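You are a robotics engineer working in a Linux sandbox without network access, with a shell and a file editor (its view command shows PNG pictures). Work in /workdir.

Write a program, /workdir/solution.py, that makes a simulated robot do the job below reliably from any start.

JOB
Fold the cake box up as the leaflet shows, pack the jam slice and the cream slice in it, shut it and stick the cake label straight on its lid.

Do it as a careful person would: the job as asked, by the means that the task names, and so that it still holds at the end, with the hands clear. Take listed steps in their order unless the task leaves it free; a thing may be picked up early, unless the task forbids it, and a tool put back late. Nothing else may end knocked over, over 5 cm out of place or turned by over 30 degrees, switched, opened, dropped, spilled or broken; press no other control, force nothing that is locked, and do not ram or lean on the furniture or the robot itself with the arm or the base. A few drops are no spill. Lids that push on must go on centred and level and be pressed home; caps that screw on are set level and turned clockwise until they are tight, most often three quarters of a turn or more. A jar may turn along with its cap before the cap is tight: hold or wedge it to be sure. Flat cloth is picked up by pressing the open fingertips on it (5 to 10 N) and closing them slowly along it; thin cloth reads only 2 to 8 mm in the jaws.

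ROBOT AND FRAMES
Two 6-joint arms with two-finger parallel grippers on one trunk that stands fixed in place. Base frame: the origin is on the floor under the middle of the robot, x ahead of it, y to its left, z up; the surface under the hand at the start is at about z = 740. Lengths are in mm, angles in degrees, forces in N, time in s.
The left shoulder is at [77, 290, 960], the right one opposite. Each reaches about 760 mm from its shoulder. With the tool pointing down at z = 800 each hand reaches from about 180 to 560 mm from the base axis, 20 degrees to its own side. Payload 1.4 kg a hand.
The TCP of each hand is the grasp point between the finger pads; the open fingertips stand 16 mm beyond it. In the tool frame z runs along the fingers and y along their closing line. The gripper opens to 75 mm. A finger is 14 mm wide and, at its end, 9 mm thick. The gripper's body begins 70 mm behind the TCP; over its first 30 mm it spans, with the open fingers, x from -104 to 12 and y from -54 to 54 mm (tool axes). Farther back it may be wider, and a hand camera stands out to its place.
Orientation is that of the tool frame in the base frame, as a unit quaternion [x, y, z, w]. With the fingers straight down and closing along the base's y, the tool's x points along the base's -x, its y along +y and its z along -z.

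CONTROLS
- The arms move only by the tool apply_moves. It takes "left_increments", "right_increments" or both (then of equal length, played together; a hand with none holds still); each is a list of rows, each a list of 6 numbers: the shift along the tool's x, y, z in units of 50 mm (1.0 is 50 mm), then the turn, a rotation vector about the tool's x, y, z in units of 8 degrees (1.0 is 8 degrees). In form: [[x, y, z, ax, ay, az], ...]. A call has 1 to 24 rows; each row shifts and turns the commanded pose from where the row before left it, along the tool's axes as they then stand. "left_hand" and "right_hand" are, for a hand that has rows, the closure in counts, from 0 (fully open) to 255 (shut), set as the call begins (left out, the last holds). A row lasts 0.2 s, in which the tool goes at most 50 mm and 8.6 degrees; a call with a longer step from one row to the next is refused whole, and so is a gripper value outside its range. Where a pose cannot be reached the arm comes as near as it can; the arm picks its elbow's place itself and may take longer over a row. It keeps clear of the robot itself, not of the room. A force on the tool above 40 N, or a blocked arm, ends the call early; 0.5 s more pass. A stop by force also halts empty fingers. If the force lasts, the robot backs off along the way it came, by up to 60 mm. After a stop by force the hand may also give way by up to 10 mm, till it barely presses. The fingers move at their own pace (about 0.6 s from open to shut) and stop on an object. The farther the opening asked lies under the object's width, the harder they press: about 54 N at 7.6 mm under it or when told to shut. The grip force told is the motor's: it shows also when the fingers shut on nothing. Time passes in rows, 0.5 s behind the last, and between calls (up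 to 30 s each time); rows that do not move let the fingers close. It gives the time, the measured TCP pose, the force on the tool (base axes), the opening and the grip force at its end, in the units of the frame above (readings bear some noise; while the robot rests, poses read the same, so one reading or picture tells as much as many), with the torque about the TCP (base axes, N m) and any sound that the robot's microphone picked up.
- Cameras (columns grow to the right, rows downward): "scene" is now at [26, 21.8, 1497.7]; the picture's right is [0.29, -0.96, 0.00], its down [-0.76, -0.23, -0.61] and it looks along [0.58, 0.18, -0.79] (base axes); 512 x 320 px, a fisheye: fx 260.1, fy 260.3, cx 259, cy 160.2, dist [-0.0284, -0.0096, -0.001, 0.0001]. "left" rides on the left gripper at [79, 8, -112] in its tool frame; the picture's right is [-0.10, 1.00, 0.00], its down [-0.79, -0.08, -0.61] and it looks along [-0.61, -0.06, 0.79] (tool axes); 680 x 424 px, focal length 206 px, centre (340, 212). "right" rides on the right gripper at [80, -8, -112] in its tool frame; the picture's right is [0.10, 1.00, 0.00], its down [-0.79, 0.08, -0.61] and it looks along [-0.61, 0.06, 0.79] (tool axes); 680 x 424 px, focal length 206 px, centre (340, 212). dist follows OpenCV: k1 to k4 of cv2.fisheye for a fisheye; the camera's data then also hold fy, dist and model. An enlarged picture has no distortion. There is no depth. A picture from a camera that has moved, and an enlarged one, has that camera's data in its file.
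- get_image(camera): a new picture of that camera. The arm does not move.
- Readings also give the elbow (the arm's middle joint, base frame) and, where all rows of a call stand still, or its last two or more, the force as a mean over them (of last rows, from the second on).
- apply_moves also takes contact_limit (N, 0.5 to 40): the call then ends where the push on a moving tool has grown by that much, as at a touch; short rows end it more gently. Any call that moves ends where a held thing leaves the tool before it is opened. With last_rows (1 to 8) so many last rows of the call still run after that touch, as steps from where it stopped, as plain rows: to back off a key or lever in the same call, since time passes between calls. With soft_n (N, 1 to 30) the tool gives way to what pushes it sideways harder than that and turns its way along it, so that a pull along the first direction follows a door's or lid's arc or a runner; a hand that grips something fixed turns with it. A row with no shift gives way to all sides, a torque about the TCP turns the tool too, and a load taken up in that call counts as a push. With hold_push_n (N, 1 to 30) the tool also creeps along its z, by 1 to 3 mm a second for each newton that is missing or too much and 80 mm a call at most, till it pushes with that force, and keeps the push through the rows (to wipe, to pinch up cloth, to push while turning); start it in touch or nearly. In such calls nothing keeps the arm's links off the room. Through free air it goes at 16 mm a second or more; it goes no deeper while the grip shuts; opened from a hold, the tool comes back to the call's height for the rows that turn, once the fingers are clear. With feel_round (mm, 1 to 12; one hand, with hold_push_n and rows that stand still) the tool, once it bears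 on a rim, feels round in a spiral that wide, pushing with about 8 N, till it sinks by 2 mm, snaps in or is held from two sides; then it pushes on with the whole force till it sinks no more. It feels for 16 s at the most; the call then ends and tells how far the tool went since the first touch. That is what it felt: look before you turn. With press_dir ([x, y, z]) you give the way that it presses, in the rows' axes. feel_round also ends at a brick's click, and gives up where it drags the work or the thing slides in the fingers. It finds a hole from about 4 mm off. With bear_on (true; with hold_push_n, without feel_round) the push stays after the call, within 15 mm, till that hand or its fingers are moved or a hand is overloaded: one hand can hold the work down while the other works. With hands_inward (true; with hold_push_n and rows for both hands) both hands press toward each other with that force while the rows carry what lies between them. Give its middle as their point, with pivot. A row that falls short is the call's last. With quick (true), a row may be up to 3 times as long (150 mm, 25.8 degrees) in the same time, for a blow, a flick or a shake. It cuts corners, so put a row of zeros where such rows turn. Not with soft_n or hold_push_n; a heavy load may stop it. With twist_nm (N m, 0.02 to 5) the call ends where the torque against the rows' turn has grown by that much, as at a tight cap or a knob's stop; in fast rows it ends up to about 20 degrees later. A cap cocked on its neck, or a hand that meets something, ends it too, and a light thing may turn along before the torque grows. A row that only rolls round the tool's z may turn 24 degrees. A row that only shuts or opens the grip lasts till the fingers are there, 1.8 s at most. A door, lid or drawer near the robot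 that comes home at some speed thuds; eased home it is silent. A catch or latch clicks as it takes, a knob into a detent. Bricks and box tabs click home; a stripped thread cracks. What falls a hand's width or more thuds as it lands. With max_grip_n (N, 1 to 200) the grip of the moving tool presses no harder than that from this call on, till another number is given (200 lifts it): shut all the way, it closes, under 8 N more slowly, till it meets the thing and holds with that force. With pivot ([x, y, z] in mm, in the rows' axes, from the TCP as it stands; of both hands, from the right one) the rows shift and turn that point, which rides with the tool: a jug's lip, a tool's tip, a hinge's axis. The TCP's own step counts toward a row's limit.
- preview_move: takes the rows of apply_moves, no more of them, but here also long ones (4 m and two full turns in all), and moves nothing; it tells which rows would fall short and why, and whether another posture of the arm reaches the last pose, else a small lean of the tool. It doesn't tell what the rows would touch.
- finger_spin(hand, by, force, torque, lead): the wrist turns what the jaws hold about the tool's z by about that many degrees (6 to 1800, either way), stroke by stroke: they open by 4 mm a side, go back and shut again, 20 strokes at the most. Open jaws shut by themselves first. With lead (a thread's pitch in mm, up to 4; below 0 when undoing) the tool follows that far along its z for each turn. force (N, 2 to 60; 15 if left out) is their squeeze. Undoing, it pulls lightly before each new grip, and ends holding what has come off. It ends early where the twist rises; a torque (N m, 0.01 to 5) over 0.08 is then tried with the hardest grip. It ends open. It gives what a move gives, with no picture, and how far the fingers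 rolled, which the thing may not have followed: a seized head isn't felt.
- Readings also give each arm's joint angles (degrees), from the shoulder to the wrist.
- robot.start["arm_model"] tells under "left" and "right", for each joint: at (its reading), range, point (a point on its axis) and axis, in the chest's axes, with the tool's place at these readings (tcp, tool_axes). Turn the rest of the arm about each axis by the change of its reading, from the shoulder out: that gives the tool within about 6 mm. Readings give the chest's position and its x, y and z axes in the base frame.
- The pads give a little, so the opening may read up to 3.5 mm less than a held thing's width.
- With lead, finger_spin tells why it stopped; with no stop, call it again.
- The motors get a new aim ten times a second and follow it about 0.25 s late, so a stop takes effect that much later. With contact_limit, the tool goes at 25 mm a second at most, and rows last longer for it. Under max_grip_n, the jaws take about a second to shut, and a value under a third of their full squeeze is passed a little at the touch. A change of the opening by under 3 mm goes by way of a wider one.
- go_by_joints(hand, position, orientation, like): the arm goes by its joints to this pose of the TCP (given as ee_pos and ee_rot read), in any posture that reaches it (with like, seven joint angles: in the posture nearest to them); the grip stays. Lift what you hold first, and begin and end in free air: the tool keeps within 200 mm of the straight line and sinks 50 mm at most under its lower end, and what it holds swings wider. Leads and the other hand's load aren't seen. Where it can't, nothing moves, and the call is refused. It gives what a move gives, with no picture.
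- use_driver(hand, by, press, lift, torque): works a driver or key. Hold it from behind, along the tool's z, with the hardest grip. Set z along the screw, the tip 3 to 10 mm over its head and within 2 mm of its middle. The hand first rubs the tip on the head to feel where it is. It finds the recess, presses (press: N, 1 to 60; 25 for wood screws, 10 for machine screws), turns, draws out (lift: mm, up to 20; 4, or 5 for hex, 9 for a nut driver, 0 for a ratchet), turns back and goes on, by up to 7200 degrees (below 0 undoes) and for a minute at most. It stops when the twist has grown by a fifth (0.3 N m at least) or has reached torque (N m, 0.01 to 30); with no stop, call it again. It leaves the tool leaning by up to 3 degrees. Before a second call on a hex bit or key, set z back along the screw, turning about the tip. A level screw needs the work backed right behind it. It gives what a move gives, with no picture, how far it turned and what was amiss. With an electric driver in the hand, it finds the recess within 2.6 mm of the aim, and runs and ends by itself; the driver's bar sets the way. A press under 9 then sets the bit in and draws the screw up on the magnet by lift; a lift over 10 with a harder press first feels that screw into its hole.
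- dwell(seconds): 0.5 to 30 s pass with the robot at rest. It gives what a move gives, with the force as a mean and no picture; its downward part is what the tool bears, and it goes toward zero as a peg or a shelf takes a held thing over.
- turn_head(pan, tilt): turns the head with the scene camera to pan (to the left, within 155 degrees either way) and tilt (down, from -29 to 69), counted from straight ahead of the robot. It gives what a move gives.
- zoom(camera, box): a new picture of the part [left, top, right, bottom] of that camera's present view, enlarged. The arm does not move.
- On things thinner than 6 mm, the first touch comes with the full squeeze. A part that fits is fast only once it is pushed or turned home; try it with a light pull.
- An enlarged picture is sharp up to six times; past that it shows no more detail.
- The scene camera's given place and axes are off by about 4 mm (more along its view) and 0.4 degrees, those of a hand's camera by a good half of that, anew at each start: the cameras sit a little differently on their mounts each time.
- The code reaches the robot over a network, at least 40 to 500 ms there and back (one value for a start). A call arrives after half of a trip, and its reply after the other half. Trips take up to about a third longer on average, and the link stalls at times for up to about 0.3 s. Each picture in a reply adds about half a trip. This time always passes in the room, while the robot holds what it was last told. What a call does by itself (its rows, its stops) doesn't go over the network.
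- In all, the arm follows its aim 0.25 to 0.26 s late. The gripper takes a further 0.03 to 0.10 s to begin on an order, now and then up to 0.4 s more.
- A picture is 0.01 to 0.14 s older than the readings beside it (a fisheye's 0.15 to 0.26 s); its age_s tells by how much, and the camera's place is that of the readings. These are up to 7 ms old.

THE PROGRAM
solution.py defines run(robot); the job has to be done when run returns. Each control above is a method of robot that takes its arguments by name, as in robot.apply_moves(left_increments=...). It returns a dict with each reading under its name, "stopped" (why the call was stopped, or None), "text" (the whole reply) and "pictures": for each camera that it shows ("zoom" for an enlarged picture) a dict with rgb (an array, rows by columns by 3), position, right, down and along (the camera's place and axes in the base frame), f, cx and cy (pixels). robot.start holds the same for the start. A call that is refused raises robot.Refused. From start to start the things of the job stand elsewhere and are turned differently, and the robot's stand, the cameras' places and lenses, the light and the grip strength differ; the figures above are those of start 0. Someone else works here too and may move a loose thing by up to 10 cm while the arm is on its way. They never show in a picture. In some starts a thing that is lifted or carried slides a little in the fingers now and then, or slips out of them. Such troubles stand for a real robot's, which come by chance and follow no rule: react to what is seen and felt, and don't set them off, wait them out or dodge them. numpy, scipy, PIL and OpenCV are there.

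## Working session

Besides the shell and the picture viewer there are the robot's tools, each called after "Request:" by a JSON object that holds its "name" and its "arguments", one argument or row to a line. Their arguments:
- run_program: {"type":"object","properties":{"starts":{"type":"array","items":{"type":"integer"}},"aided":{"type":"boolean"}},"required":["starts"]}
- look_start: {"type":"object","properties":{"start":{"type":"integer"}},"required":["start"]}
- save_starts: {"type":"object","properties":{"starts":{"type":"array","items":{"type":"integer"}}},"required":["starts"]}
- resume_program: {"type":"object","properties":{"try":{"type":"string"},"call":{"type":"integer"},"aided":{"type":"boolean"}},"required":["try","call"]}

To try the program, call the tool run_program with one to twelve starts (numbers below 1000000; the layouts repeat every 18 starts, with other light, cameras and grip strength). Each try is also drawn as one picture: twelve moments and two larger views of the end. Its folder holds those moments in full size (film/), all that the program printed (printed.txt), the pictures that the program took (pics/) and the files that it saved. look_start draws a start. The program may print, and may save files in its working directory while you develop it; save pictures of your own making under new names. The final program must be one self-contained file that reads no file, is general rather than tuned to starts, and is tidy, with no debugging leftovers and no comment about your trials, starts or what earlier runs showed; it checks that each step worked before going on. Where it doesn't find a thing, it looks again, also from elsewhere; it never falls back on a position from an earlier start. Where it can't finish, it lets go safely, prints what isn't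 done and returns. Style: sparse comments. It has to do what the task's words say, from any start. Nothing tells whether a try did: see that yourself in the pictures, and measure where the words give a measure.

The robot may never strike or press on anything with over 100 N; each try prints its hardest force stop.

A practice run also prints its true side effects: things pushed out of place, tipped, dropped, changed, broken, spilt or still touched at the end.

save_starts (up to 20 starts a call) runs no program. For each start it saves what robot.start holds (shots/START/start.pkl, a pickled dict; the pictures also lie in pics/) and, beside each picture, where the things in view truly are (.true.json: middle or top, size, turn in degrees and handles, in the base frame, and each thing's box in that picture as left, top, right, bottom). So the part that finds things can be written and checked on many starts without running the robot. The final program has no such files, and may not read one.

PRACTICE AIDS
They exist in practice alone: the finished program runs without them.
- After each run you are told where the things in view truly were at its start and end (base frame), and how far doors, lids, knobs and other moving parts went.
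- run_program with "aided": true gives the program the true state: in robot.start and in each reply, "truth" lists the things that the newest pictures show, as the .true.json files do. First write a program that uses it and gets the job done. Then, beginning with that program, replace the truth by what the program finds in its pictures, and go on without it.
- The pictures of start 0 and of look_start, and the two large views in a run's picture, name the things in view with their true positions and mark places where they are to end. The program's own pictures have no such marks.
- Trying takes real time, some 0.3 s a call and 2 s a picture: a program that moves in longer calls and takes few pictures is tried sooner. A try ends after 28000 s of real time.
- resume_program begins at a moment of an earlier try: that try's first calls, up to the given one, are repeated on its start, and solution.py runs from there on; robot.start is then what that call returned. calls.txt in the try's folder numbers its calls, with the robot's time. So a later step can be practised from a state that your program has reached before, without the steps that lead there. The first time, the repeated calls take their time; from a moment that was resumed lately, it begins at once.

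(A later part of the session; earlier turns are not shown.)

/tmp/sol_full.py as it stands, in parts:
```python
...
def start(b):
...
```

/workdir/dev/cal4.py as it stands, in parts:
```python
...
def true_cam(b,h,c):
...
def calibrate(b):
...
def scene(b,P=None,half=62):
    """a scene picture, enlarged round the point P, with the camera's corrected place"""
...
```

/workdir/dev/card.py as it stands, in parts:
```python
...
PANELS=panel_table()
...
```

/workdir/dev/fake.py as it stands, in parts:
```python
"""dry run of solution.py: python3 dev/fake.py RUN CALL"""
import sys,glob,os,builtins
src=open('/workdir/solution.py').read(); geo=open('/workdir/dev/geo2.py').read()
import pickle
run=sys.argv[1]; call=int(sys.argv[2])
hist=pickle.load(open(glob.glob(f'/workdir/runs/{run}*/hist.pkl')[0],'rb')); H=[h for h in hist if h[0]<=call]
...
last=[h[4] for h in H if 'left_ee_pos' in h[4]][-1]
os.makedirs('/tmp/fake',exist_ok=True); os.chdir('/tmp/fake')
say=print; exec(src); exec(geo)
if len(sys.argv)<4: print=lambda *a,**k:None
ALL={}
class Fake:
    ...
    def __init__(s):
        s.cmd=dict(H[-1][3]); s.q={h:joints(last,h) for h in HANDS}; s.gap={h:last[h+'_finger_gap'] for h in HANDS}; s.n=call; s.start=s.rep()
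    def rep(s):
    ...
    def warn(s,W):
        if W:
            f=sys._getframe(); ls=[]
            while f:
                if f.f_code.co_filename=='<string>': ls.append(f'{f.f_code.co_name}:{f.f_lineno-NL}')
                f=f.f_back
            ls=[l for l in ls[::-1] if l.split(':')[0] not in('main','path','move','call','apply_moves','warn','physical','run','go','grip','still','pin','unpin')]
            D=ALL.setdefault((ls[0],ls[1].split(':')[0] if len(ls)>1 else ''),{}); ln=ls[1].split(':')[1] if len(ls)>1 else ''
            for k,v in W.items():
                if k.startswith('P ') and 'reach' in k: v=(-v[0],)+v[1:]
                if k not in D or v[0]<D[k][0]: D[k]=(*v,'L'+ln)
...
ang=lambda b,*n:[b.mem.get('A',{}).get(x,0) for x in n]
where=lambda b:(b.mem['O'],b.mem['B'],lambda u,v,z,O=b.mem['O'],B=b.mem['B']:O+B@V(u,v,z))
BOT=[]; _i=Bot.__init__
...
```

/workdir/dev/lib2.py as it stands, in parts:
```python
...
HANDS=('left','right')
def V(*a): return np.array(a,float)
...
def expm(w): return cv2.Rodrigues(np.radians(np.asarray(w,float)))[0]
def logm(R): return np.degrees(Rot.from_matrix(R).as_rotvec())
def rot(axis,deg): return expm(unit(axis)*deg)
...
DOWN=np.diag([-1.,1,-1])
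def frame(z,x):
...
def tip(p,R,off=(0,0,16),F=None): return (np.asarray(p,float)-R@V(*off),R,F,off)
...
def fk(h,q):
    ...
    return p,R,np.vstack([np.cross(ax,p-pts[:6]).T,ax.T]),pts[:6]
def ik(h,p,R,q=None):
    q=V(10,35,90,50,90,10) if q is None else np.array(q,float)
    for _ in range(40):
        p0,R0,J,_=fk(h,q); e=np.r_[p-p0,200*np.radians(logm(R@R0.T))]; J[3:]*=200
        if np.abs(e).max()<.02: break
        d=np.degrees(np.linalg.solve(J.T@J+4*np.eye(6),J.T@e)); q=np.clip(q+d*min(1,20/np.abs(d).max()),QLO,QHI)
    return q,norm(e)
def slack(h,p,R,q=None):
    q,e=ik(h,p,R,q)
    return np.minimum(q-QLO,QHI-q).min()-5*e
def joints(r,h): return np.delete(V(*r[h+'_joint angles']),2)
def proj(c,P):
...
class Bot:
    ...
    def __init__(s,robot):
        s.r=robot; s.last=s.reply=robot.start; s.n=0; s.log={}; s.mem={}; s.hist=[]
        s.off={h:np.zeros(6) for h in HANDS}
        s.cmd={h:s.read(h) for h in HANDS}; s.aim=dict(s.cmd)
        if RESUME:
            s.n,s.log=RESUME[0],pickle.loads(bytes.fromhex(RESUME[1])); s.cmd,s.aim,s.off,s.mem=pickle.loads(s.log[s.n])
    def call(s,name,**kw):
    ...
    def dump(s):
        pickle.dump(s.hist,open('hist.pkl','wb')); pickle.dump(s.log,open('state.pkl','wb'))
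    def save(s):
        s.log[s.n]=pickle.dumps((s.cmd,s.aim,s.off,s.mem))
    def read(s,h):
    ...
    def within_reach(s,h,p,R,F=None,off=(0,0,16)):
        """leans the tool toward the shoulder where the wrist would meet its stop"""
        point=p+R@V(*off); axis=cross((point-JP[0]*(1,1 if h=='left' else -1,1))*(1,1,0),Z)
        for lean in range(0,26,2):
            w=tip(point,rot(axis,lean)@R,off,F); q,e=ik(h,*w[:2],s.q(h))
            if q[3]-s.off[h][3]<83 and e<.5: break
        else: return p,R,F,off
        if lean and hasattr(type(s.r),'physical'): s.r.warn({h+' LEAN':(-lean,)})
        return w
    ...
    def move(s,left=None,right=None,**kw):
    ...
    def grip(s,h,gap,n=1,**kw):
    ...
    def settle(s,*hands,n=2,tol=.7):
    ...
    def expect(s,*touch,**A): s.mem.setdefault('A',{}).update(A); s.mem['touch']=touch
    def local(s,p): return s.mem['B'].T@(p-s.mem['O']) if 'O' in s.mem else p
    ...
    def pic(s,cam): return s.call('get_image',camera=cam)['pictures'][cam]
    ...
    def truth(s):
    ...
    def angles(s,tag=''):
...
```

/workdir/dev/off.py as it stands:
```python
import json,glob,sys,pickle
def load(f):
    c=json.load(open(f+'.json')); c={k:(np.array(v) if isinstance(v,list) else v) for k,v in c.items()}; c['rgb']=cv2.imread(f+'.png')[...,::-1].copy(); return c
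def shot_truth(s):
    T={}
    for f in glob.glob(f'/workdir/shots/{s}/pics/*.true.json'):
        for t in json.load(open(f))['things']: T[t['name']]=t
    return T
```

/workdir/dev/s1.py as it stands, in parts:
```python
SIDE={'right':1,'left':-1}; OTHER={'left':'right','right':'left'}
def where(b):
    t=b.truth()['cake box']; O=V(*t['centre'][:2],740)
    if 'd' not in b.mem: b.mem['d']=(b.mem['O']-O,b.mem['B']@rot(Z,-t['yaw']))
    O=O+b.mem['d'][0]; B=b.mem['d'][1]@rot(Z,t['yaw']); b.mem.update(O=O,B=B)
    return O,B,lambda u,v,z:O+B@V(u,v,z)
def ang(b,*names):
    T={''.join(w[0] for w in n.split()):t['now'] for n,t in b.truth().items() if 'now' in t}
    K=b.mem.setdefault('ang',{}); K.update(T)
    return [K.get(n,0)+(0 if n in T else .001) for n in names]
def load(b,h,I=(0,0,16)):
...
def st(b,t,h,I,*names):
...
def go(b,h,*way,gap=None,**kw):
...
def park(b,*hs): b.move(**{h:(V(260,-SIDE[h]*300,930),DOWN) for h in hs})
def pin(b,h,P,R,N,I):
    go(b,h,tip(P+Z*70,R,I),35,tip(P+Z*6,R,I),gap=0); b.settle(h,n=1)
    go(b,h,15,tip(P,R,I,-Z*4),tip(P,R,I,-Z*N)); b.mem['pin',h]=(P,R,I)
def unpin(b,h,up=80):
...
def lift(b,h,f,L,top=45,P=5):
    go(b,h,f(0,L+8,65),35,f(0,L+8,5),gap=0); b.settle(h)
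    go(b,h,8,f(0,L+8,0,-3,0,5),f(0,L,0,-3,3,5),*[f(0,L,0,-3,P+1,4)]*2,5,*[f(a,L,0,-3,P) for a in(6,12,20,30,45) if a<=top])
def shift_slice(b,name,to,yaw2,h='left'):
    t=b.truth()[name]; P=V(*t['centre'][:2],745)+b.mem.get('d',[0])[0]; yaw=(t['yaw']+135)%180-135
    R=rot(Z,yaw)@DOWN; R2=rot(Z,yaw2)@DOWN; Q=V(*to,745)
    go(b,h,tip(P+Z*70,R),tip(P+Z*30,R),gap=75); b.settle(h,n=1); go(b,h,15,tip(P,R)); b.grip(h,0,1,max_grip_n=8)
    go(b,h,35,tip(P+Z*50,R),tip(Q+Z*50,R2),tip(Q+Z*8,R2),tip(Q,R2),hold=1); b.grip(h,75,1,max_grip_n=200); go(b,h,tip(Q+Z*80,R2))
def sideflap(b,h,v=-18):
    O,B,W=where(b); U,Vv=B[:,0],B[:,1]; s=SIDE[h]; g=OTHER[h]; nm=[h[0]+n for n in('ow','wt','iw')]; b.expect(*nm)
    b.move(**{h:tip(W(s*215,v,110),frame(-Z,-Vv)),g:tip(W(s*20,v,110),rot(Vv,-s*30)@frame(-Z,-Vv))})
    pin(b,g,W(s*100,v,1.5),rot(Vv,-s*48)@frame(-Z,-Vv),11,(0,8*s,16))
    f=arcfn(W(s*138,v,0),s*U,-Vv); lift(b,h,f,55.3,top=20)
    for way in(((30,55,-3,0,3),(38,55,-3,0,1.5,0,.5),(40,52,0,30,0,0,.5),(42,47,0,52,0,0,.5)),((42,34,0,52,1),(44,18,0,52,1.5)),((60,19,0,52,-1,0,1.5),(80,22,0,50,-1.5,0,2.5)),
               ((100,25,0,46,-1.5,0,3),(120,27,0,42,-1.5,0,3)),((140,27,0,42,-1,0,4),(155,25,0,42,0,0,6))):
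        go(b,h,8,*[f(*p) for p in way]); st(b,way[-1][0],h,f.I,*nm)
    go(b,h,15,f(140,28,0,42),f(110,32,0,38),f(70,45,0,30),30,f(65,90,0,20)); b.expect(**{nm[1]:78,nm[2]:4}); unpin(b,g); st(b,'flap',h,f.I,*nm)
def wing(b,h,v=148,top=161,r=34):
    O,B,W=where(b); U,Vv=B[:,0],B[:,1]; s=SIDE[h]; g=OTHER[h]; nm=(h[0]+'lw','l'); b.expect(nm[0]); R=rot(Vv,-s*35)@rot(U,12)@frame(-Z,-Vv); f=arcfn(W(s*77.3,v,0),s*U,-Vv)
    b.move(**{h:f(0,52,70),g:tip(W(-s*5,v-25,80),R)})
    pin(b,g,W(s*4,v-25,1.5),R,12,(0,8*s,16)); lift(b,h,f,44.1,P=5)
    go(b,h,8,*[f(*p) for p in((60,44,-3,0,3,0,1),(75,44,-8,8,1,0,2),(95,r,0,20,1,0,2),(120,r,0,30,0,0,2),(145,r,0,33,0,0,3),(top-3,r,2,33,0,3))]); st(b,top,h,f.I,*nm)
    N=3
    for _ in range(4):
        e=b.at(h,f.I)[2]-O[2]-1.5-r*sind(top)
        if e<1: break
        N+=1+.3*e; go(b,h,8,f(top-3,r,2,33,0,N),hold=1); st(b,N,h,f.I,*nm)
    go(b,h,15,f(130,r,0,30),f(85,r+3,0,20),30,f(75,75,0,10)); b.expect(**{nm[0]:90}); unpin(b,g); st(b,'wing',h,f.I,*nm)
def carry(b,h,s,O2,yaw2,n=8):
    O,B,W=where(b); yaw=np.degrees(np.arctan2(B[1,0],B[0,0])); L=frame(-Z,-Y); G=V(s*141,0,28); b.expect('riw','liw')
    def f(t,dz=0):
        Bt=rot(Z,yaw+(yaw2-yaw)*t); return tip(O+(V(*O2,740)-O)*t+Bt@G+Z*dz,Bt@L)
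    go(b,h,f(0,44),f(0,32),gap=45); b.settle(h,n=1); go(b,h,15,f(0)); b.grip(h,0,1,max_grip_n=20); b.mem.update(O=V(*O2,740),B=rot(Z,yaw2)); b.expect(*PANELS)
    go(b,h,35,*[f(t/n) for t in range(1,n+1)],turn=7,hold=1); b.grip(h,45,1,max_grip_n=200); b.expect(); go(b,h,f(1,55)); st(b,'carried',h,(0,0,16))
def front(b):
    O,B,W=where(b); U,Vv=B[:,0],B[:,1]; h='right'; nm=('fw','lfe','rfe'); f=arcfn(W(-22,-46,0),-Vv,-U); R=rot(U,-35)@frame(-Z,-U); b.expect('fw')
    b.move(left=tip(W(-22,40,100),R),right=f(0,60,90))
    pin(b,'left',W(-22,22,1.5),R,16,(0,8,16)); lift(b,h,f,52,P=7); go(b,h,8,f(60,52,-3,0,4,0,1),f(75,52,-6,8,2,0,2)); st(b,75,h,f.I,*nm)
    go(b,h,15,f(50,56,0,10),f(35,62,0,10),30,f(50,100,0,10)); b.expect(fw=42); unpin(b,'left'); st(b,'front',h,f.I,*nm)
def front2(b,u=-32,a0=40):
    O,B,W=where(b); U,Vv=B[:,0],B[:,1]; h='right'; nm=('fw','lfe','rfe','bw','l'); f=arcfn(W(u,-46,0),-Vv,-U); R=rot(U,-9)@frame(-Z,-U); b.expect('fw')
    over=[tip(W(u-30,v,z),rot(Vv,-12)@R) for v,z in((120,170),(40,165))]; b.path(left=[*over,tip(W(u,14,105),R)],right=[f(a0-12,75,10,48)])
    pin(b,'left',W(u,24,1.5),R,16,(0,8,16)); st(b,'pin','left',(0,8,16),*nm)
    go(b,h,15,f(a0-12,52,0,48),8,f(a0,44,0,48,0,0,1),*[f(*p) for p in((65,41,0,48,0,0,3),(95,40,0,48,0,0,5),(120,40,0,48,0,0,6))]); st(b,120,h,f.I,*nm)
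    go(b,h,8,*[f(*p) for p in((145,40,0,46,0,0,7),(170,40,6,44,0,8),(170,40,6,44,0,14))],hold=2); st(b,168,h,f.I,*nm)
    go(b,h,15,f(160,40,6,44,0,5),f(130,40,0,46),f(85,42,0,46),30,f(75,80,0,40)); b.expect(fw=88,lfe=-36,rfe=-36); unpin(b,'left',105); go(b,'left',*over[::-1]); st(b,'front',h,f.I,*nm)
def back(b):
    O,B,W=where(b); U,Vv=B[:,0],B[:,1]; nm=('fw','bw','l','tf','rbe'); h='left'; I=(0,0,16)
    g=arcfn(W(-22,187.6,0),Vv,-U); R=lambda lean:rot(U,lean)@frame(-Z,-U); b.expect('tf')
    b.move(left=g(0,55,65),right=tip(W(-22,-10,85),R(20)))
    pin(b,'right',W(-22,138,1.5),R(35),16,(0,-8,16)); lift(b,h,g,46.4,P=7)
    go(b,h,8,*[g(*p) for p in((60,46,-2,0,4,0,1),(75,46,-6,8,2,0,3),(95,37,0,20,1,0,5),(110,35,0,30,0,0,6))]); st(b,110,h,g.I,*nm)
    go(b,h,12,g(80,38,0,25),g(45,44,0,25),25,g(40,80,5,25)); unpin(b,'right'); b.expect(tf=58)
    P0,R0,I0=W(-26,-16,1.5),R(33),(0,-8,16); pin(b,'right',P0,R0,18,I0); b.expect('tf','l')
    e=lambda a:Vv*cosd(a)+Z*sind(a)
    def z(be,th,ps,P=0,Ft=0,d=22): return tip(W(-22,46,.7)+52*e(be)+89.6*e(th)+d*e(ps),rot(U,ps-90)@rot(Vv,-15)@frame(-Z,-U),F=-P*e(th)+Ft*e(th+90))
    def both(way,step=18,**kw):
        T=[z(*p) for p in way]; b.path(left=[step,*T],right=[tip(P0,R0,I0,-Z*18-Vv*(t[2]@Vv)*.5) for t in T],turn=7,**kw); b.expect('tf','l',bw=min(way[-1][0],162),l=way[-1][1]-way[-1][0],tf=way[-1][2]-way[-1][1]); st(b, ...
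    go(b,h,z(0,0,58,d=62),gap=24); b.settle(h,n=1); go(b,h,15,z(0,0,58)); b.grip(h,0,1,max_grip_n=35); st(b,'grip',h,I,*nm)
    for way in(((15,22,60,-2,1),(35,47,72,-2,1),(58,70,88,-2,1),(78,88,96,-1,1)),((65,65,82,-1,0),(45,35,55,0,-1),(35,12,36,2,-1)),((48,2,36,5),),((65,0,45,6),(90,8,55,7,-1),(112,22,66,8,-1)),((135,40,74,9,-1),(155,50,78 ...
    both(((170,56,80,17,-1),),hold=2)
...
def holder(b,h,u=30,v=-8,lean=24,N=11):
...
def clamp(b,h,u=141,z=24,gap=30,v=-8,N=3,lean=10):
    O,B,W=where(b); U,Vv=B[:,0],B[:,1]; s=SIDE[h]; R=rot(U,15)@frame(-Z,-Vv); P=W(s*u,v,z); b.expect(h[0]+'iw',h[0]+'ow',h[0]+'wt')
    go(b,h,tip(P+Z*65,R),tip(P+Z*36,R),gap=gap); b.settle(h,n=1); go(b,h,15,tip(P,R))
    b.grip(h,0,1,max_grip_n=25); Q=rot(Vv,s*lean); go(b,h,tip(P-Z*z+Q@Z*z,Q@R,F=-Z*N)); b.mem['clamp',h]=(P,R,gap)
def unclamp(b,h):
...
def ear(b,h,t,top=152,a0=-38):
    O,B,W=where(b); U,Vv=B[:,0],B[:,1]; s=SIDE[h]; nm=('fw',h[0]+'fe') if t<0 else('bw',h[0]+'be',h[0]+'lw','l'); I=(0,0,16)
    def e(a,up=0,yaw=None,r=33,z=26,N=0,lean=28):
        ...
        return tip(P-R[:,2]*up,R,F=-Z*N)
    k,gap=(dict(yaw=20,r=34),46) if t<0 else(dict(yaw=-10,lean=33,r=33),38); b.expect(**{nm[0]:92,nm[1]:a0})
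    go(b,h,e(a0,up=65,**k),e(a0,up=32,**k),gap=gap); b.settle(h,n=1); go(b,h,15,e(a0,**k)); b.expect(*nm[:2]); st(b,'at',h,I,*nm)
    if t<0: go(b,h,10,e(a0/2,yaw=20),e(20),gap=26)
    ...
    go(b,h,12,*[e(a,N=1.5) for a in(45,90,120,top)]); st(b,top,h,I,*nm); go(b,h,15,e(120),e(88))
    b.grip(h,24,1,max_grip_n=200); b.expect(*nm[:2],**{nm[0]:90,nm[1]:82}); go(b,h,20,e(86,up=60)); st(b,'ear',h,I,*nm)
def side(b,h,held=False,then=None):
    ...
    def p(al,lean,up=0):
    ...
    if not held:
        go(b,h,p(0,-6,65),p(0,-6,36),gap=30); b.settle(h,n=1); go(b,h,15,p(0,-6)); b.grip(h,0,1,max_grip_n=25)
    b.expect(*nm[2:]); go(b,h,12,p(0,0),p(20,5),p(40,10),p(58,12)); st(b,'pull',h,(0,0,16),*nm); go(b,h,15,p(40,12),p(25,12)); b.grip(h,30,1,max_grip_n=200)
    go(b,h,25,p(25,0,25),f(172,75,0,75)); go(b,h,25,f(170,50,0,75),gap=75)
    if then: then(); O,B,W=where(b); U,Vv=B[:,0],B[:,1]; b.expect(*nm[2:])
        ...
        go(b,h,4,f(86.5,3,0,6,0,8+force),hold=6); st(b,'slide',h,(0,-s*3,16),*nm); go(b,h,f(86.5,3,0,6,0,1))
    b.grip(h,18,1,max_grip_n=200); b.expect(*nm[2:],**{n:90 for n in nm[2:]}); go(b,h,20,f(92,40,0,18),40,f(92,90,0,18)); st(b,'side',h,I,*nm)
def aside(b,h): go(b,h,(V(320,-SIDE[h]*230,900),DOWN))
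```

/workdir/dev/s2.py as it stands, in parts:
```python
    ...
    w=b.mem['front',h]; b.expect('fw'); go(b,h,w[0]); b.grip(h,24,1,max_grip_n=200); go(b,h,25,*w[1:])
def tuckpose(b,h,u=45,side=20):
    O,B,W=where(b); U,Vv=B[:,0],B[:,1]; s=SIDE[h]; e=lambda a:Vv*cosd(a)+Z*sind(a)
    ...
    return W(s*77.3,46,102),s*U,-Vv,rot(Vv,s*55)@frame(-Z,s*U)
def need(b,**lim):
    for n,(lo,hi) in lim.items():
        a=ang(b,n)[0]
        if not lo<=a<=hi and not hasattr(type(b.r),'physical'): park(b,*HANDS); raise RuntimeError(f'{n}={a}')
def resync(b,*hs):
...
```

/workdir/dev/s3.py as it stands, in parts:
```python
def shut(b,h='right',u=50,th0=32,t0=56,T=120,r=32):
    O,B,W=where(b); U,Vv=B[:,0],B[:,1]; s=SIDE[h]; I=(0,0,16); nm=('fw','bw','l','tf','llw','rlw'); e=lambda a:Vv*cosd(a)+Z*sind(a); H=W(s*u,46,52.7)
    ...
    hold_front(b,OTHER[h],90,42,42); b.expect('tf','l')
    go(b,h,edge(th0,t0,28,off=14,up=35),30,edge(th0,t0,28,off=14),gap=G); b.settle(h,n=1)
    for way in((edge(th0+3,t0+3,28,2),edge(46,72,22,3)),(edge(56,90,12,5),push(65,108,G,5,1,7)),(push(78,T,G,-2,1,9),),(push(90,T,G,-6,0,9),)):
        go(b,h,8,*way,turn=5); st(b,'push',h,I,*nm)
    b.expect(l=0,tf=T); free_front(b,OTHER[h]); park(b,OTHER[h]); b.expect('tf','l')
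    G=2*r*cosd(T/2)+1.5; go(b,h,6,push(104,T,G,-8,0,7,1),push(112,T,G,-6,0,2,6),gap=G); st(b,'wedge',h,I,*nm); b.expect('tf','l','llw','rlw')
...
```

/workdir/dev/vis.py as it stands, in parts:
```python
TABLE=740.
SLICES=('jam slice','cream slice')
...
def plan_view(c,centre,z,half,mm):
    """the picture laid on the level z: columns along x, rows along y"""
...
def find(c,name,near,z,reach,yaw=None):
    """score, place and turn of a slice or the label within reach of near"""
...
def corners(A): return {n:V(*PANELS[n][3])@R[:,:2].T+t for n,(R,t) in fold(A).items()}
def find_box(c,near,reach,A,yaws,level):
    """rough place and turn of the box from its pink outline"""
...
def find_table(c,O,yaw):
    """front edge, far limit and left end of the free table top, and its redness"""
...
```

```bash
cd /workdir && cp dev/s1.py dev/s1_old.py && python3 - <<'E'
s=open('/workdir/dev/s1.py').read()
a=s.index('def where(b)'); z=s.index('def ang(b')
s=s[:a]+'''def where(b,*away):
    if away: aside(b,*away)
    scene(b,b.mem['O']+b.mem['B']@V(0,55,20),66); b.marks.append((b.n,sys._getframe(1).f_code.co_name,dict(b.mem.get('A',{})),b.mem['O'],b.mem['B']))
    t=b.truth()['cake box']; O=world(b,V(*t['centre'][:2],740)); B=b.mem['d'][1]@rot(Z,t['yaw']); b.mem.update(O=O,B=B)
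    return O,B,lambda u,v,z:O+B@V(u,v,z)
def world(b,P): O0,D,Ot=b.mem['d']; return O0+D@(P-Ot)
def peek(b,h): b.pic(h); b.marks.append((b.n,'peek '+h+' '+sys._getframe(1).f_code.co_name,dict(b.mem.get('A',{})),b.mem['O'],b.mem['B']))
'''+s[z:]
a=s.index('def shift_slice'); z=s.index('def sideflap')
s=s[:a]+s[z:]
a=s.index('def carry('); z=s.index('def front(b)')
s=s[:a]+s[z:]
s=s.replace("def aside(b,h): go(b,h,(V(320,-SIDE[h]*230,900),DOWN))","def aside(b,*hs): b.move(**{h:(V(300,-SIDE[h]*285,925),DOWN) for h in hs})")
s=s.replace("O,B,W=where(b); U,Vv=B[:,0],B[:,1]; s=SIDE[h]; g=OTHER[h]; nm=[h[0]+n for n in('ow','wt','iw')]; b.expect(*nm)",
"O,B,W=where(b,*HANDS); k=1 if B[0,1]>0 else -1; B=B*(k,k,1); W=lambda *p:O+B@V(*p); U,Vv=B[:,0],B[:,1]; s=SIDE[h]; g=OTHER[h]; nm=['lr'[s*k>0]+n for n in('ow','wt','iw')]; b.expect(*nm)")
s=s.replace("O,B,W=where(b); U,Vv=B[:,0],B[:,1]; s=SIDE[h]; g=OTHER[h]; nm=(h[0]+'lw','l')","O,B,W=where(b,*HANDS); U,Vv=B[:,0],B[:,1]; s=SIDE[h]; g=OTHER[h]; nm=(h[0]+'lw','l')")
for f in('def front(b):','def front2(b,u=-32,a0=40):','def back(b):'): s=s.replace(f+'\n    O,B,W=where(b)',f+'\n    O,B,W=where(b,*HANDS)')
s=s.replace("go(b,h,f(0,L+8,65),35,f(0,L+8,5),gap=0); b.settle(h)","go(b,h,f(0,L+8,65),35,f(0,L+8,5),gap=0); b.settle(h); peek(b,h)")
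s=s.replace("gap=gap); b.settle(h,n=1); go(b,h,15,tip(P,R))","gap=gap); b.settle(h,n=1); peek(b,h); go(b,h,15,tip(P,R))")
s=s.replace("gap=gap); b.settle(h,n=1); go(b,h,15,e(a0,**k))","gap=gap); b.settle(h,n=1); peek(b,h); go(b,h,15,e(a0,**k))")
s=s.replace("go(b,h,20,e(86,up=60));","go(b,h,20,e(86,up=60)); peek(b,h);")
s=s.replace("gap=24); b.settle(h,n=1);","gap=24); b.settle(h,n=1); peek(b,h);")
s=s.replace("gap=30); b.settle(h,n=1); go(b,h,15,p(0,-6))","gap=30); b.settle(h,n=1); peek(b,h); go(b,h,15,p(0,-6))")
s=s.replace("go(b,h,25,f(170,50,0,75),gap=75)","go(b,h,25,f(170,50,0,75),gap=75); peek(b,h)")
s=s.replace("40,f(92,90,0,18)); st","40,f(92,90,0,18)); peek(b,h); st")
s=s.replace("go(b,h,tip(P+Z*70,R,I),35,tip(P+Z*6,R,I),gap=0); b.settle(h,n=1)","go(b,h,tip(P+Z*70,R,I),35,tip(P+Z*6,R,I),gap=0); b.settle(h,n=1); peek(b,h)")
open('/workdir/dev/s1.py','w').write('import sys\n'+s)
s=open('/workdir/dev/lib2.py').read()
s=s.replace("s.hist=[]","s.hist=[]; s.marks=[]").replace("pickle.dump(s.hist,open('hist.pkl','wb'));","pickle.dump(s.hist,open('hist.pkl','wb')); pickle.dump((s.marks,s.off,s.mem),open('marks.pkl','wb'));")
s=s.replace("s.log[s.n]=pickle.dumps((s.cmd,s.aim,s.off,s.mem))","s.log[s.n]=pickle.dumps((s.cmd,s.aim,s.off,{k:v for k,v in s.mem.items() if k!='head'}))")
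open('/workdir/dev/lib2.py','w').write(s)
s=open('/workdir/dev/s2.py').read()
a=s.index('def tuckpose'); z=s.index('def need('); s=s[:a]+s[z:]; s=s[:s.index('def shut(')]
s=s.replace("gap=30); b.settle(h,n=1);","gap=30); b.settle(h,n=1); peek(b,h);").replace("park(b,*HANDS); raise","where(b,*HANDS); raise")
open('/workdir/dev/s2.py','w').write(s)
s=open('/workdir/dev/s3.py').read()
s=s.replace("O,B,W=where(b);","O,B,W=where(b,*HANDS);").replace("gap=G); b.settle(h,n=1)","gap=G); b.settle(h,n=1); peek(b,h)").replace("park(b,OTHER[h])","aside(b,OTHER[h])")
open('/workdir/dev/s3.py','w').write(s)
E
cat > dev/fr.py <<'E'
def stow(b,*hs): b.move(**{h:(V(270,320,1030) if h=='left' else V(230,-420,1030),DOWN) for h in hs},hold=1)
def heading(B): return float(np.degrees(np.arctan2(B[1,0],B[0,0])))
def survey(b):
    b.call('turn_head',pan=0,tilt=62); stow(b,*HANDS); c=scene(b)
    level=np.percentile(plan_view(c,(480,0),TABLE,250,10)[0][...,1],20)
    score,O,yaw=find_box(c,(400,-30),200,{},np.arange(-180,180,6.),level)
    b.mem.update(O=O,B=rot(Z,yaw),table=find_table(c,O,yaw)[0]); print('box',round(score,2),O,yaw,b.mem['table'])
    for name,near,z,reach in((SLICES[0],(440,230),767,260),(SLICES[1],(440,230),767,260),('cake label',(440,-390),815,190)):
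        score,P,yaw=find(c,name,near,z,reach); b.mem[name]=(P,yaw); t=b.truth().get(name); print(name,round(score,2),P,round(yaw),t and(t['centre'],t['yaw']))
def locate(b,name):
    P,yaw=b.mem[name]; c=scene(b,P,50); score,P,yaw=find(c,name,P,P[2],90)
    t=b.truth().get(name)
    if t: Pt=world(b,V(*t['centre'][:2],P[2])); yt=t['yaw']+heading(b.mem['d'][1]); print(' ',name,round(score,2),P-Pt,round((yaw-yt+90)%180-90,1)); P,yaw=Pt,yt
    b.mem[name]=(P,yaw); return P,yaw
def close_look(b,h,name):
    P,yaw=b.mem[name]; score,Q,turn=find(true_cam(b,h,b.pic(h)),name,P,P[2],25,yaw); print('  close',name,round(score,2),Q-P,round((turn-yaw+90)%180-90,1))
def block(u0,u1,v0,v1): return V((u0,v0,0),(u1,v0,0),(u1,v1,0),(u0,v1,0))
def stages(b):
    """where the blank lies for the flaps, for the walls and for the rest"""
    T=b.mem['table']; P,yaw=b.mem['cake label']; feeder=P+V(*[(u,v,0) for u in np.linspace(-60,60,5) for v in np.linspace(-35,108,5)])@rot(Z,yaw).T
    def place(x,y,yaw,near,far,right):
        x=min(x,T['foot']-(238 if yaw else 160)); close=feeder[(feeder[:,0]>x-near)&(feeder[:,0]<x+far),1]
        return V(x,max([y,*close+right]),TABLE),yaw
    return place(max(345,T['edge']+42),-10,-90,110,100,320),place(max(355,T['edge']+70),-70,0,130,90,260),place(max(360,T['edge']+70),-10,-90,130,240,215)
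def track(b,O,yaw,O2,yaw2,A):
    """places and turns on the way, kept between the robot and the leaflet"""
    P=np.vstack(list(corners(A).values())); way=[]
    for t in np.linspace(0,1,9):
        Q=O+(O2-O)*t; B=rot(Z,yaw+(yaw2-yaw)*t); x=P@B[0]
        if 0<t<1: Q[0]=max(min(Q[0],b.mem['table']['foot']-x.max()),180-x.min())
        way.append((Q,B))
    return way
def carry(b,h,s,O2,yaw2):
    O,B,W=where(b,*HANDS); way=track(b,O,heading(B),O2,yaw2,b.mem['A']); k=1 if s==SIDE[h] else -1; b.expect('riw','liw')
    def f(O,B,up=0):
        for lean in range(0,28,4):
            Q=B@rot(Y,-s*lean); w=tip(O+B@V(s*141,0,2)+Q@Z*(26+up),Q@frame(-Z,-k*Y))
            if ik(h,*w[:2])[0][3]<80: break
        return w
    go(b,h,f(O,B,50),f(O,B,32),gap=45); b.settle(h,n=1); peek(b,h); go(b,h,15,f(O,B)); b.grip(h,0,1,max_grip_n=20); b.mem.update(O=O2,B=way[-1][1]); b.expect(*PANELS)
    go(b,h,35,*[f(*w) for w in way[1:]],turn=7,hold=1); b.grip(h,45,1,max_grip_n=200); b.expect(); go(b,h,f(*way[-1],55)); st(b,'carried',h,(0,0,16))
def slice_grip(yaw,lean): return rot(Z,yaw)@rot(Y,-lean)@DOWN
def in_reach(h,P,R): return all(slack(h,*tip(P+Z*z,R)[:2])>6 for z in(0,55))
def grasp_of(P,yaw,leans,skews):
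    for lean in leans:
        for skew in skews:
            for turn in sorted((yaw+skew+k+180)%360-180 for k in(0,180)):
                if abs(turn+25)<120 and in_reach('left',V(*P[:2],TABLE+7),slice_grip(turn,lean)): return turn,lean
def take_slice(b,name,turn,lean):
    h='left'; R=slice_grip(turn,lean); P=V(*b.mem[name][0][:2],TABLE+7); b.expect('base','low','lwt','liw')
    go(b,h,tip(P+Z*90,R),tip(P+Z*45,R),gap=68); b.settle(h,n=1); close_look(b,h,name)
    go(b,h,15,tip(P,R)); b.grip(h,0,1,max_grip_n=8); go(b,h,35,tip(P+Z*55,R)); print('  took',name,turn,lean,b.last[h+'_finger_gap'])
def clear_slices(b,poses):
    """moves the slices out of the way of the blank in all the given poses"""
    T=b.mem['table']; mm=5; busy=np.ones((200,200),np.uint8)
    def mark(img,P): cv2.fillConvexPoly(img,np.round((P[:,:2]-(0,-300))/mm).astype(np.int32),0)
    for O,B,shape in poses:
        for P in shape: mark(busy,O+P@B.T)
    x,y=np.meshgrid(np.arange(200)*mm,np.arange(200)*mm-300); room=cv2.distanceTransform(busy,cv2.DIST_L2,5)*mm
    for name in sorted(SLICES,key=lambda n:b.mem[n][0][0]):
        stow(b,'left'); P,yaw=locate(b,name)
        if room[int(P[1]+300)//mm,int(P[0])//mm]>55 and grasp_of(P,yaw,(15,),(0,)): continue
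        other=b.mem[SLICES[name==SLICES[0]]][0]
        score=np.minimum(room,75)-.05*np.hypot(x-400,y-330)-1e3*((x<max(T['edge']+55,290))|(x>540)|(y>min(T['wall']-100,420))|(y<100)|(np.hypot(x-other[0],y-other[1])<105))
        k=np.unravel_index(score.argmax(),x.shape); Q=V(x[k],y[k],TABLE+7)
        turn,lean=grasp_of(P,yaw,(0,15,25,35,45),(0,)) or grasp_of(P,yaw,(15,25,35,45),(15,-15,30,-30,40,-40))
        turn2=next(t for t in(0,-25,25,-50,-75,-100) if in_reach('left',Q,slice_grip(t,lean))); R=slice_grip(turn2,lean)
        if hasattr(type(b.r),'physical'): say(name,P,round(yaw),'grip',round(turn),lean,'to',Q,turn2,'room',round(room[k]))
        take_slice(b,name,turn,lean); go(b,'left',35,tip(Q+Z*55,R),tip(Q+Z*8,R),tip(Q,R),hold=1); b.grip('left',68,1,max_grip_n=200); go(b,'left',tip(Q+Z*90,R)); b.mem[name]=(V(*Q[:2],767),turn2+(yaw-turn+90)%180-90)
def pack(b,name,u,lean=15):
    h='left'; stow(b,h); O,B,W=where(b,'right'); P,yaw=locate(b,name); take_slice(b,name,*grasp_of(P,yaw,(lean,),(0,10,-10))); b.expect()
    R=slice_grip(heading(B)+90,lean); Q=W(u,2,8.5); p,R0=b.aim[h][:2]
    go(b,h,35,(p+Z*30,R0),tip(Q+Z*85,R),tip(Q+Z*58,R)); b.settle(h); peek(b,h); go(b,h,15,tip(Q+Z*6,R)); b.settle(h,n=1); go(b,h,8,tip(Q,R),hold=1); print('  down',b.last[h+'_finger_gap'])
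    b.grip(h,50,1,max_grip_n=200); go(b,h,25,tip(Q+Z*90,R)); peek(b,h); t=b.truth().get(name); print('  packed',t and(b.local(world(b,V(*t['centre']))),t['yaw']-heading(B),t.get('tilt')))
def label(b):
    h='right'; stow(b,h); O,B,W=where(b,'left'); P,yaw=locate(b,'cake label'); F=rot(Z,yaw)[:,1]; R=frame(-Z,-F); G=P-F*24
    go(b,h,tip(G+Z*60,R),tip(G+Z*25,R),gap=62); b.settle(h); close_look(b,h,'cake label')
    go(b,h,tip(G+Z*12,R),10,tip(G-Z*6,R)); b.settle(h); b.grip(h,49,1,max_grip_n=200); go(b,h,2,tip(G-Z*10,R),gap=43,hold=2); b.grip(h,38,2)
    go(b,h,8,tip(G+Z*8,R),25,tip(G+Z*40,R)); peek(b,h); R=frame(-Z,-B[:,1]); Q=W(22,-24,54.5); b.expect('l')
    go(b,h,35,tip(Q+Z*60,R),tip(Q+Z*25,R)); b.settle(h); peek(b,h); go(b,h,8,tip(Q,R),tip(Q,R,F=-Z*2))
    b.grip(h,48,2); b.grip(h,58,2); go(b,h,10,tip(Q+Z*30,R)); peek(b,h)
    for v in(0,-24,24):
        Q=W(22,v,54.5); go(b,h,tip(Q+Z*12,R),gap=12,hold=2); go(b,h,8,tip(Q,R),tip(Q,R,F=-Z*5),hold=2); go(b,h,15,tip(Q+Z*12,R))
    go(b,h,tip(Q+Z*70,R)); where(b,*HANDS); t=b.truth().get('cake label'); print('  label',t and(b.local(world(b,V(*t['centre']))),t['yaw']-heading(B),t.get('tilt')))
def prepare(b):
    S1,S2,S3=stages(b); O,B=b.mem['O'],b.mem['B']; yaw=heading(B); backward=B[0,1]<0; flat=list(corners({}).values()); k=-1 if backward else 1
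    legs=[('left',1,(V(max(S2[0][0],380),S2[0][1],TABLE),0)),('right',1,S1)] if backward else[('left',-1,S1)]
    poses=[(O,B*(k,k,1),[block(-290,0,-50,100)]),(S2[0],np.eye(3),[block(-60,60,187,285)])]; at=(O,yaw)
    if backward: poses.append((S1[0],rot(Z,-90),[block(-290,0,-50,100)]))
    for to in[l[2] for l in legs]+[S2,S3]: poses+=[(*w,flat) for w in track(b,*at,*to,{})]; at=to
    if hasattr(type(b.r),'physical'): say(S1,S2,S3)
    clear_slices(b,poses); sideflap(b,'left')
    for h,s,to in legs: carry(b,h,s,*to)
    sideflap(b,'left' if backward else 'right'); wing(b,'right'); wing(b,'left'); need(b,llw=(72,110),rlw=(72,110)); carry(b,'right',1,*S2)
    return S3
E
cat > dev/m1.py <<'E'
def main(b):
    survey(b); t=b.truth()['cake box']; calibrate(b); b.mem['d']=(b.mem['O'],b.mem['B']@rot(Z,-t['yaw']),V(*t['centre'][:2],740)); print('CAL',b.n,b.mem['O']-b.mem['d'][2],heading(b.mem['d'][1])); locate(b,'cake label')
    rest(b,prepare(b))
def rest(b,S3):
    front(b); back(b); need(b,bw=(76,100)); front2(b); need(b,fw=(78,100)); carry(b,'right',1,*S3)
    where(b,*HANDS); clamp(b,'left'); ear(b,'right',-1); ear(b,'right',1); unclamp(b,'left'); need(b,rfe=(60,100),rbe=(60,100))
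    where(b,*HANDS); clamp(b,'right'); ear(b,'left',-1); ear(b,'left',1); need(b,lfe=(60,100),lbe=(60,100))
    holder(b,'left'); side(b,'right',True); unpin(b,'left'); where(b,*HANDS); need(b,row=(83,97),riw=(78,105))
    holder(b,'right'); side(b,'left'); unpin(b,'right'); where(b,*HANDS); need(b,low=(83,97),liw=(78,105)); print('TRAY',b.n)
    pack(b,SLICES[0],33); pack(b,SLICES[1],-31); shut(b); where(b,*HANDS); b.angles(); need(b,l=(75,100)); label(b); b.angles()
E
python3 - <<'E'
s=open('/workdir/dev/fake.py').read()
a=s.index('run=sys.argv[1]'); z=s.index("os.makedirs")
s=s[:a]+'''import json
shot=int(sys.argv[1]); call=0; truth={}
for f in glob.glob(f'/workdir/shots/{shot}/pics/*.true.json'):
    for t in json.load(open(f))['things']: truth[t['name']]=t
last=pickle.load(open(f'/workdir/shots/{shot}/start.pkl','rb'))
EDGE=[268,316,220,262,312,196,316,224,260,268,268,216,220,304,312,316,320,224][shot]
'''+s[z:]
s=s.replace("s.cmd=dict(H[-1][3])","s.cmd={h:(V(*last[h+'_ee_pos']),Rot.from_quat(last[h+'_ee_rot']).as_matrix()) for h in HANDS}")
s=s.replace("if len(sys.argv)<4: print=","print=")
s=s.replace("where=lambda b:(b.mem['O'],b.mem['B'],lambda u,v,z,O=b.mem['O'],B=b.mem['B']:O+B@V(u,v,z))",'''def where(b,*away):
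    if away: aside(b,*away)
    return b.mem['O'],b.mem['B'],lambda u,v,z,O=b.mem['O'],B=b.mem['B']:O+B@V(u,v,z)
peek=close_look=st=lambda *a,**k:None
locate=lambda b,n:b.mem[n]
def main(b):
    t=truth['cake box']; stow(b,*HANDS); b.mem.update(O=V(*t['centre'][:2],740),B=rot(Z,t['yaw']),A={},table=dict(edge=EDGE,foot=EDGE+(368 if shot==7 else 395),wall=500)); b.mem['d']=(0,np.eye(3),0)
    for n in(*SLICES,'cake label'): b.mem[n]=(V(*truth[n]['centre'][:2],767 if n in SLICES else 815),truth[n]['yaw'])
    S3=prepare(b)
    if len(sys.argv)>2: rest(b,S3)''')
s=s.replace("'pin','unpin')","'pin','unpin','within_reach','<listcomp>','<dictcomp>','rest','prepare','where')")
s=s.replace("ls[0],ls[1].split(':')[0] if len(ls)>1 else ''),{}); ln=ls[1].split(':')[1] if len(ls)>1 else ''","ls[0].split(':')[0],sum(1 for _ in 'x')*COUNT[ls[0].split(':')[0]]),{}); ln=ls[0].split(':')[1]")
s=s.replace("BOT=[];",'''import collections; COUNT=collections.Counter()
def counted(n,f):
    def g(*a,**k): COUNT[n]+=1; return f(*a,**k)
    return g
for n in('sideflap','wing','carry','ear','clamp','side','holder','pack'): globals()[n]=counted(n,globals()[n])
BOT=[];''').replace("'where')","'where','g')")
s=s.replace("            D=ALL.setdefault","            ls=ls or['main:0']; D=ALL.setdefault")
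open('/workdir/dev/fake2.py','w').write(s)
E
cat > b.sh <<'E'
#!/bin/bash
cd /workdir; ./mk.sh dev/lib2.py dev/card.py dev/vis.py dev/cal4.py dev/s1.py dev/s2.py dev/s3.py dev/fr.py ${1:-dev/m1.py}
E
chmod +x b.sh; ./b.sh; export OMP_NUM_THREADS=1; time (python3 dev/fake2.py 7 > /tmp/f7.txt 2>&1 & python3 dev/fake2.py 15 >/tmp/f15.txt 2>&1; wait); cat /tmp/f7.txt /tmp/f15.txt
```

```text
(array([345. ,  -9.9, 740. ]), -90) (array([355. , -69.9, 740. ]), 0) (array([354., -10., 740.]), -90)
cream slice [286. 151. 767.] -1 grip -1 0 to [400. 355. 747.] 0 room 75
jam slice [387. 147. 767.] -86 grip -86 0 to [505. 330. 747.] 0 room 78
stow 0 | left LEAN -6,L508; right LEAN -6,L508;
clear_slices 0 | left LEAN -6,L568;
sideflap 1 | left LEAN -16,L383; left reach -275.5,3,[33,118,2,88,88,-2],L383; P left reach -28,1,L383;
carry 1 | left LEAN -16,L548;
dry run done
(array([358., -10., 740.]), -90) (array([386., -70., 740.]), 0) (array([386., -10., 740.]), -90)
jam slice [392. 184. 767.] -40 grip -40 0 to [400. 330. 747.] 0 room 115
cream slice [605. 166. 767.] -84 grip -84 45 to [505. 330. 747.] 0 room 84
stow 0 | left LEAN -6,L508; right LEAN -6,L508;
clear_slices 0 | left LEAN -6,L568;
sideflap 1 | left LEAN -24,L383; P left reach -76,3,L383; left reach -68.0,11,[4,82,30,78,45,-40],L383;
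carry 1 | left LEAN -4,L547;
wing 2 | left LEAN -2,L387;
carry 2 | right LEAN -2,L548; P right reach -329,0,L548; P right table -156,0,body,L548; right reach -329.4,1,[32,118,2,88,94,-58],L548;
dry run done
real	0m57.284s
user	1m38.081s
sys	0m9.156s
```

```bash
cd /workdir && python3 - <<'E'
s=open('/workdir/dev/lib2.py').read()
a=s.index('def ik('); z=s.index('def joints(')
s=s[:a]+'''def ik(h,p,R,q=None):
    """joint angles for a pose, whatever their stops, and by how far the arm is too short"""
    s=1 if h=='left' else -1; w=p+R@V(-44,0,-166.3)-(60,s*300,960); q1=np.degrees(np.arctan2(-s*w[1],w[0])); M=expm(Z*s*q1)@R@DOWN
    pitch=np.arctan2(M[0,2],M[2,2]); x=np.hypot(w[0],w[1])-20+74*np.sin(pitch); z=w[2]+74*np.cos(pitch); upper,fore=264,252.24
    bend=np.arccos(np.clip((x*x+z*z-upper**2-fore**2)/(2*upper*fore),-1,1)); q2=np.degrees(np.arctan2(x,z)-np.arctan2(fore*np.sin(bend),upper+fore*np.cos(bend))); q4=np.degrees(bend)+13.761
    return V(q1,q2,q4,np.degrees(pitch)-q2-q4+180,90-s*np.degrees(np.arcsin(np.clip(M[1,2],-1,1))),s*np.degrees(np.arctan2(M[1,0],M[1,1]))),max(np.hypot(x,z)-upper-fore,0)
def slack(h,p,R,q=None):
    q,e=ik(h,p,R)
    return min((q-QLO).min(),(QHI-q).min(),q[2]-30)-e
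'''+s[z:]
s=s.replace("if q[3]-s.off[h][3]<83 and e<.5: break","if q[3]-s.off[h][3]<83 and q[2]>28: break")
s=s.replace("def logm(R): return np.degrees(Rot.from_matrix(R).as_rotvec())","def logm(R): return np.degrees(Rot.from_matrix(R).as_rotvec())")
open('/workdir/dev/lib2.py','w').write(s)
exec(s)
for h in HANDS:
    for _ in range(3):
        q=V(10,35,90,50,90,10)+np.random.randn(6)*15; print(ik(h,*fk(h,q)[:2])[0]-q)
E
sed -i 's/if ik(h,\*w\[:2\])\[0\]\[3\]<80: break/if slack(h,*w[:2])>8: break/' dev/fr.py; sed -i "s/V(270,320,1030) if h=='left' else V(230,-420,1030),DOWN/V(270,320,1020) if h=='left' else V(230,-420,1020),rot(Y,-12)@DOWN/" dev/fr.py
./b.sh; export OMP_NUM_THREADS=1; time (seq 0 17 | xargs -P2 -I{} sh -c 'python3 dev/fake2.py {} > /tmp/f{}.txt 2>&1'); for i in $(seq 0 17); do echo "== $i"; sed 's/array//g; s/ 740\.//g;s/ 7[46]7\.//g; /dry run done/d' /tmp/f$i.txt; done
```

```text
[-0. -0.  0. -0.  0. -0.]
[ 0. -0.  0. -0.  0.  0.]
[ 0. -0.  0. -0. -0. -0.]
[ 0. -0.  0. -0.  0.  0.]
[ 0. -0.  0. -0.  0.  0.]
[-0. -0.  0. -0.  0. -0.]
== 0
(([345., -10.,]), -90) (([355., -70.,]), 0) (([360., -10.,]), -90)
jam slice [343. 174.] -146 grip 34 0 to [410. 375.] 0 room 160
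cream slice [386. 272.] -6 grip -6 0 to [345. 290.] 0 room 75
sideflap 1 | left LEAN -20,L382;
carry 1 | left LEAN -4,L546;
== 1
(([358., -10.,]), -90) (([386., -70.,]), 0) (([386., -10.,]), -90)
jam slice [411. 244.] 110 grip -70 0 to [400. 330.] 0 room 115
carry 1 | left LEAN -24,L546; P left reach -29,1,L546; left reach -112.0,7,[41,82,14,101,108,43],L546;
wing 2 | left LEAN -2,L386;
== 2
(([345. ,   3.4, ]), -90) (([355. , -56.6, ]), 0) (([360., -10.,]), -90)
jam slice [420. 278.] -59 grip -59 0 to [400. 330.] 0 room 80
cream slice [436. 150.] 60 grip -120 0 to [295. 330.] 0 room 85
sideflap 1 | left deck -3,9,cam,L382; P left deck -3,3,cam,L382;
== 3
(([345., -10.,]), -90) (([355., -70.,]), 0) (([360., -10.,]), -90)
jam slice [354. 199.] -63 grip -63 0 to [400. 330.] 0 room 80
cream slice [621. 228.] -139 grip 41 35 to [505. 330.] 0 room 81
== 4
(([354. ,  35.6, ]), -90) (([382. , -24.4, ]), 0) (([382., -10.,]), -90)
cream slice [421. 293.] 67 grip -113 0 to [375. 390.] 0 room 76
sideflap 1 | right LEAN -4,L377;
wing 1 | right LEAN -4,L386;
== 5
(([345. ,  44.3, ]), -90) (([355. , -15.7, ]), 0) (([353., -10.,]), -90)
jam slice [238. 159.] -88 grip -88 0 to [465. 330.] 0 room 78
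wing 1 | right LEAN -2,L386;
== 6
(([358., -10.,]), -90) (([386., -70.,]), 0) (([386., -10.,]), -90)
cream slice [425. 264.] 128 grip -52 0 to [400. 330.] 0 room 115
jam slice [643.  74.] -158 grip 22 45 to [505. 330.] 0 room 128
wing 2 | left LEAN -2,L386;
== 7
(([345. ,  -9.9, ]), -90) (([355. , -69.9, ]), 0) (([354., -10.,]), -90)
cream slice [286. 151.] -1 grip -1 0 to [400. 355.] 0 room 75
jam slice [387. 147.] -86 grip -86 0 to [505. 330.] 0 room 78
sideflap 1 | left LEAN -18,L382;
carry 1 | left LEAN -12,L546;
== 8
(([345., -10.,]), -90) (([355., -70.,]), 0) (([360., -10.,]), -90)
cream slice [318. 160.] 158 grip -22 0 to [395. 330.] 0 room 103
jam slice [418. 227.] 145 grip -35 0 to [500. 330.] 0 room 114
sideflap 2 | P right feeder -2,1,arm2,L382;
== 9
(([345. ,  42.4, ]), -90) (([355. , -17.6, ]), 0) (([360., -10.,]), -90)
jam slice [325. 173.] 31 grip 31 0 to [400. 340.] 0 room 75
cream slice [491. 178.] 36 grip 36 0 to [495. 295.] 0 room 77
wing 1 | right LEAN -2,L386;
== 10
(([345. ,  82.5, ]), -90) (([355. ,  22.5, ]), 0) (([360., -10.,]), -90)
jam slice [444. 286.] -169 grip 11 0 to [400. 380.] 0 room 75
cream slice [578. 171.] -43 grip -43 15 to [495. 335.] 0 room 77
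sideflap 1 | P left deck 2,3,cam,L382; left deck 4,9,cam,L382;
wing 1 | right LEAN -6,L386;
== 11
(([345., -10.,]), -90) (([355., -70.,]), 0) (([360., -10.,]), -90)
cream slice [286. 113.] 99 grip -81 0 to [400. 355.] 0 room 75
jam slice [464. 190.] -115 grip -115 0 to [505. 330.] 0 room 78
carry 1 | left LEAN -6,L547;
== 12
(([345. ,  -3.6, ]), -90) (([355. , -63.6, ]), 0) (([360., -10.,]), -90)
jam slice [409. 214.] -17 grip -17 0 to [400. 330.] 0 room 110
cream slice [520. 174.] 35 grip 35 0 to [295. 330.] 0 room 110
== 13
(([346., -10.,]), -90) (([374., -70.,]), 0) (([374., -10.,]), -90)
cream slice [400. 182.] 41 grip 41 0 to [400. 330.] 0 room 115
jam slice [516. 182.] 4 grip 4 0 to [495. 375.] 0 room 98
sideflap 1 | left LEAN -10,L382;
carry 1 | left LEAN -8,L546;
== 14
(([354., -10.,]), -90) (([382., -70.,]), 0) (([382., -10.,]), -90)
cream slice [507. 240.] -115 grip -115 0 to [370. 370.] 0 room 77
jam slice [642. 169.] 116 grip -64 45 to [475. 385.] 0 room 75
wing 2 | left LEAN -2,L387;
== 15
(([358., -10.,]), -90) (([386., -70.,]), 0) (([386., -10.,]), -90)
jam slice [392. 184.] -40 grip -40 0 to [400. 330.] 0 room 115
cream slice [605. 166.] -84 grip -54 25 to [505. 330.] 0 room 84
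sideflap 1 | left LEAN -24,L382; P left reach -89,3,L382; left reach -106.7,11,[4,92,14,106,45,-40],L382;
carry 1 | left LEAN -4,L546;
wing 2 | left LEAN -2,L386;
== 16
(([362. ,  51.4, ]), -90) (([390. ,  -4.3, ]), 0) (([390., -10.,]), -90)
jam slice [377. 354.] 61 grip 61 0 to [510. 280.] 0 room 37
wing 1 | right LEAN -6,L386;
== 17
(([345., -10.,]), -90) (([355., -70.,]), 0) (([360., -10.,]), -90)
cream slice [303. 168.] 44 grip -136 0 to [400. 330.] 0 room 115
jam slice [549. 160.] 99 grip -81 15 to [295. 330.] 0 room 115
clear_slices 0 | P left deck -1,1,cam,L575; left deck -1,11,cam,L575;
real	5m11.231s
user	9m40.683s
sys	0m13.125s
```

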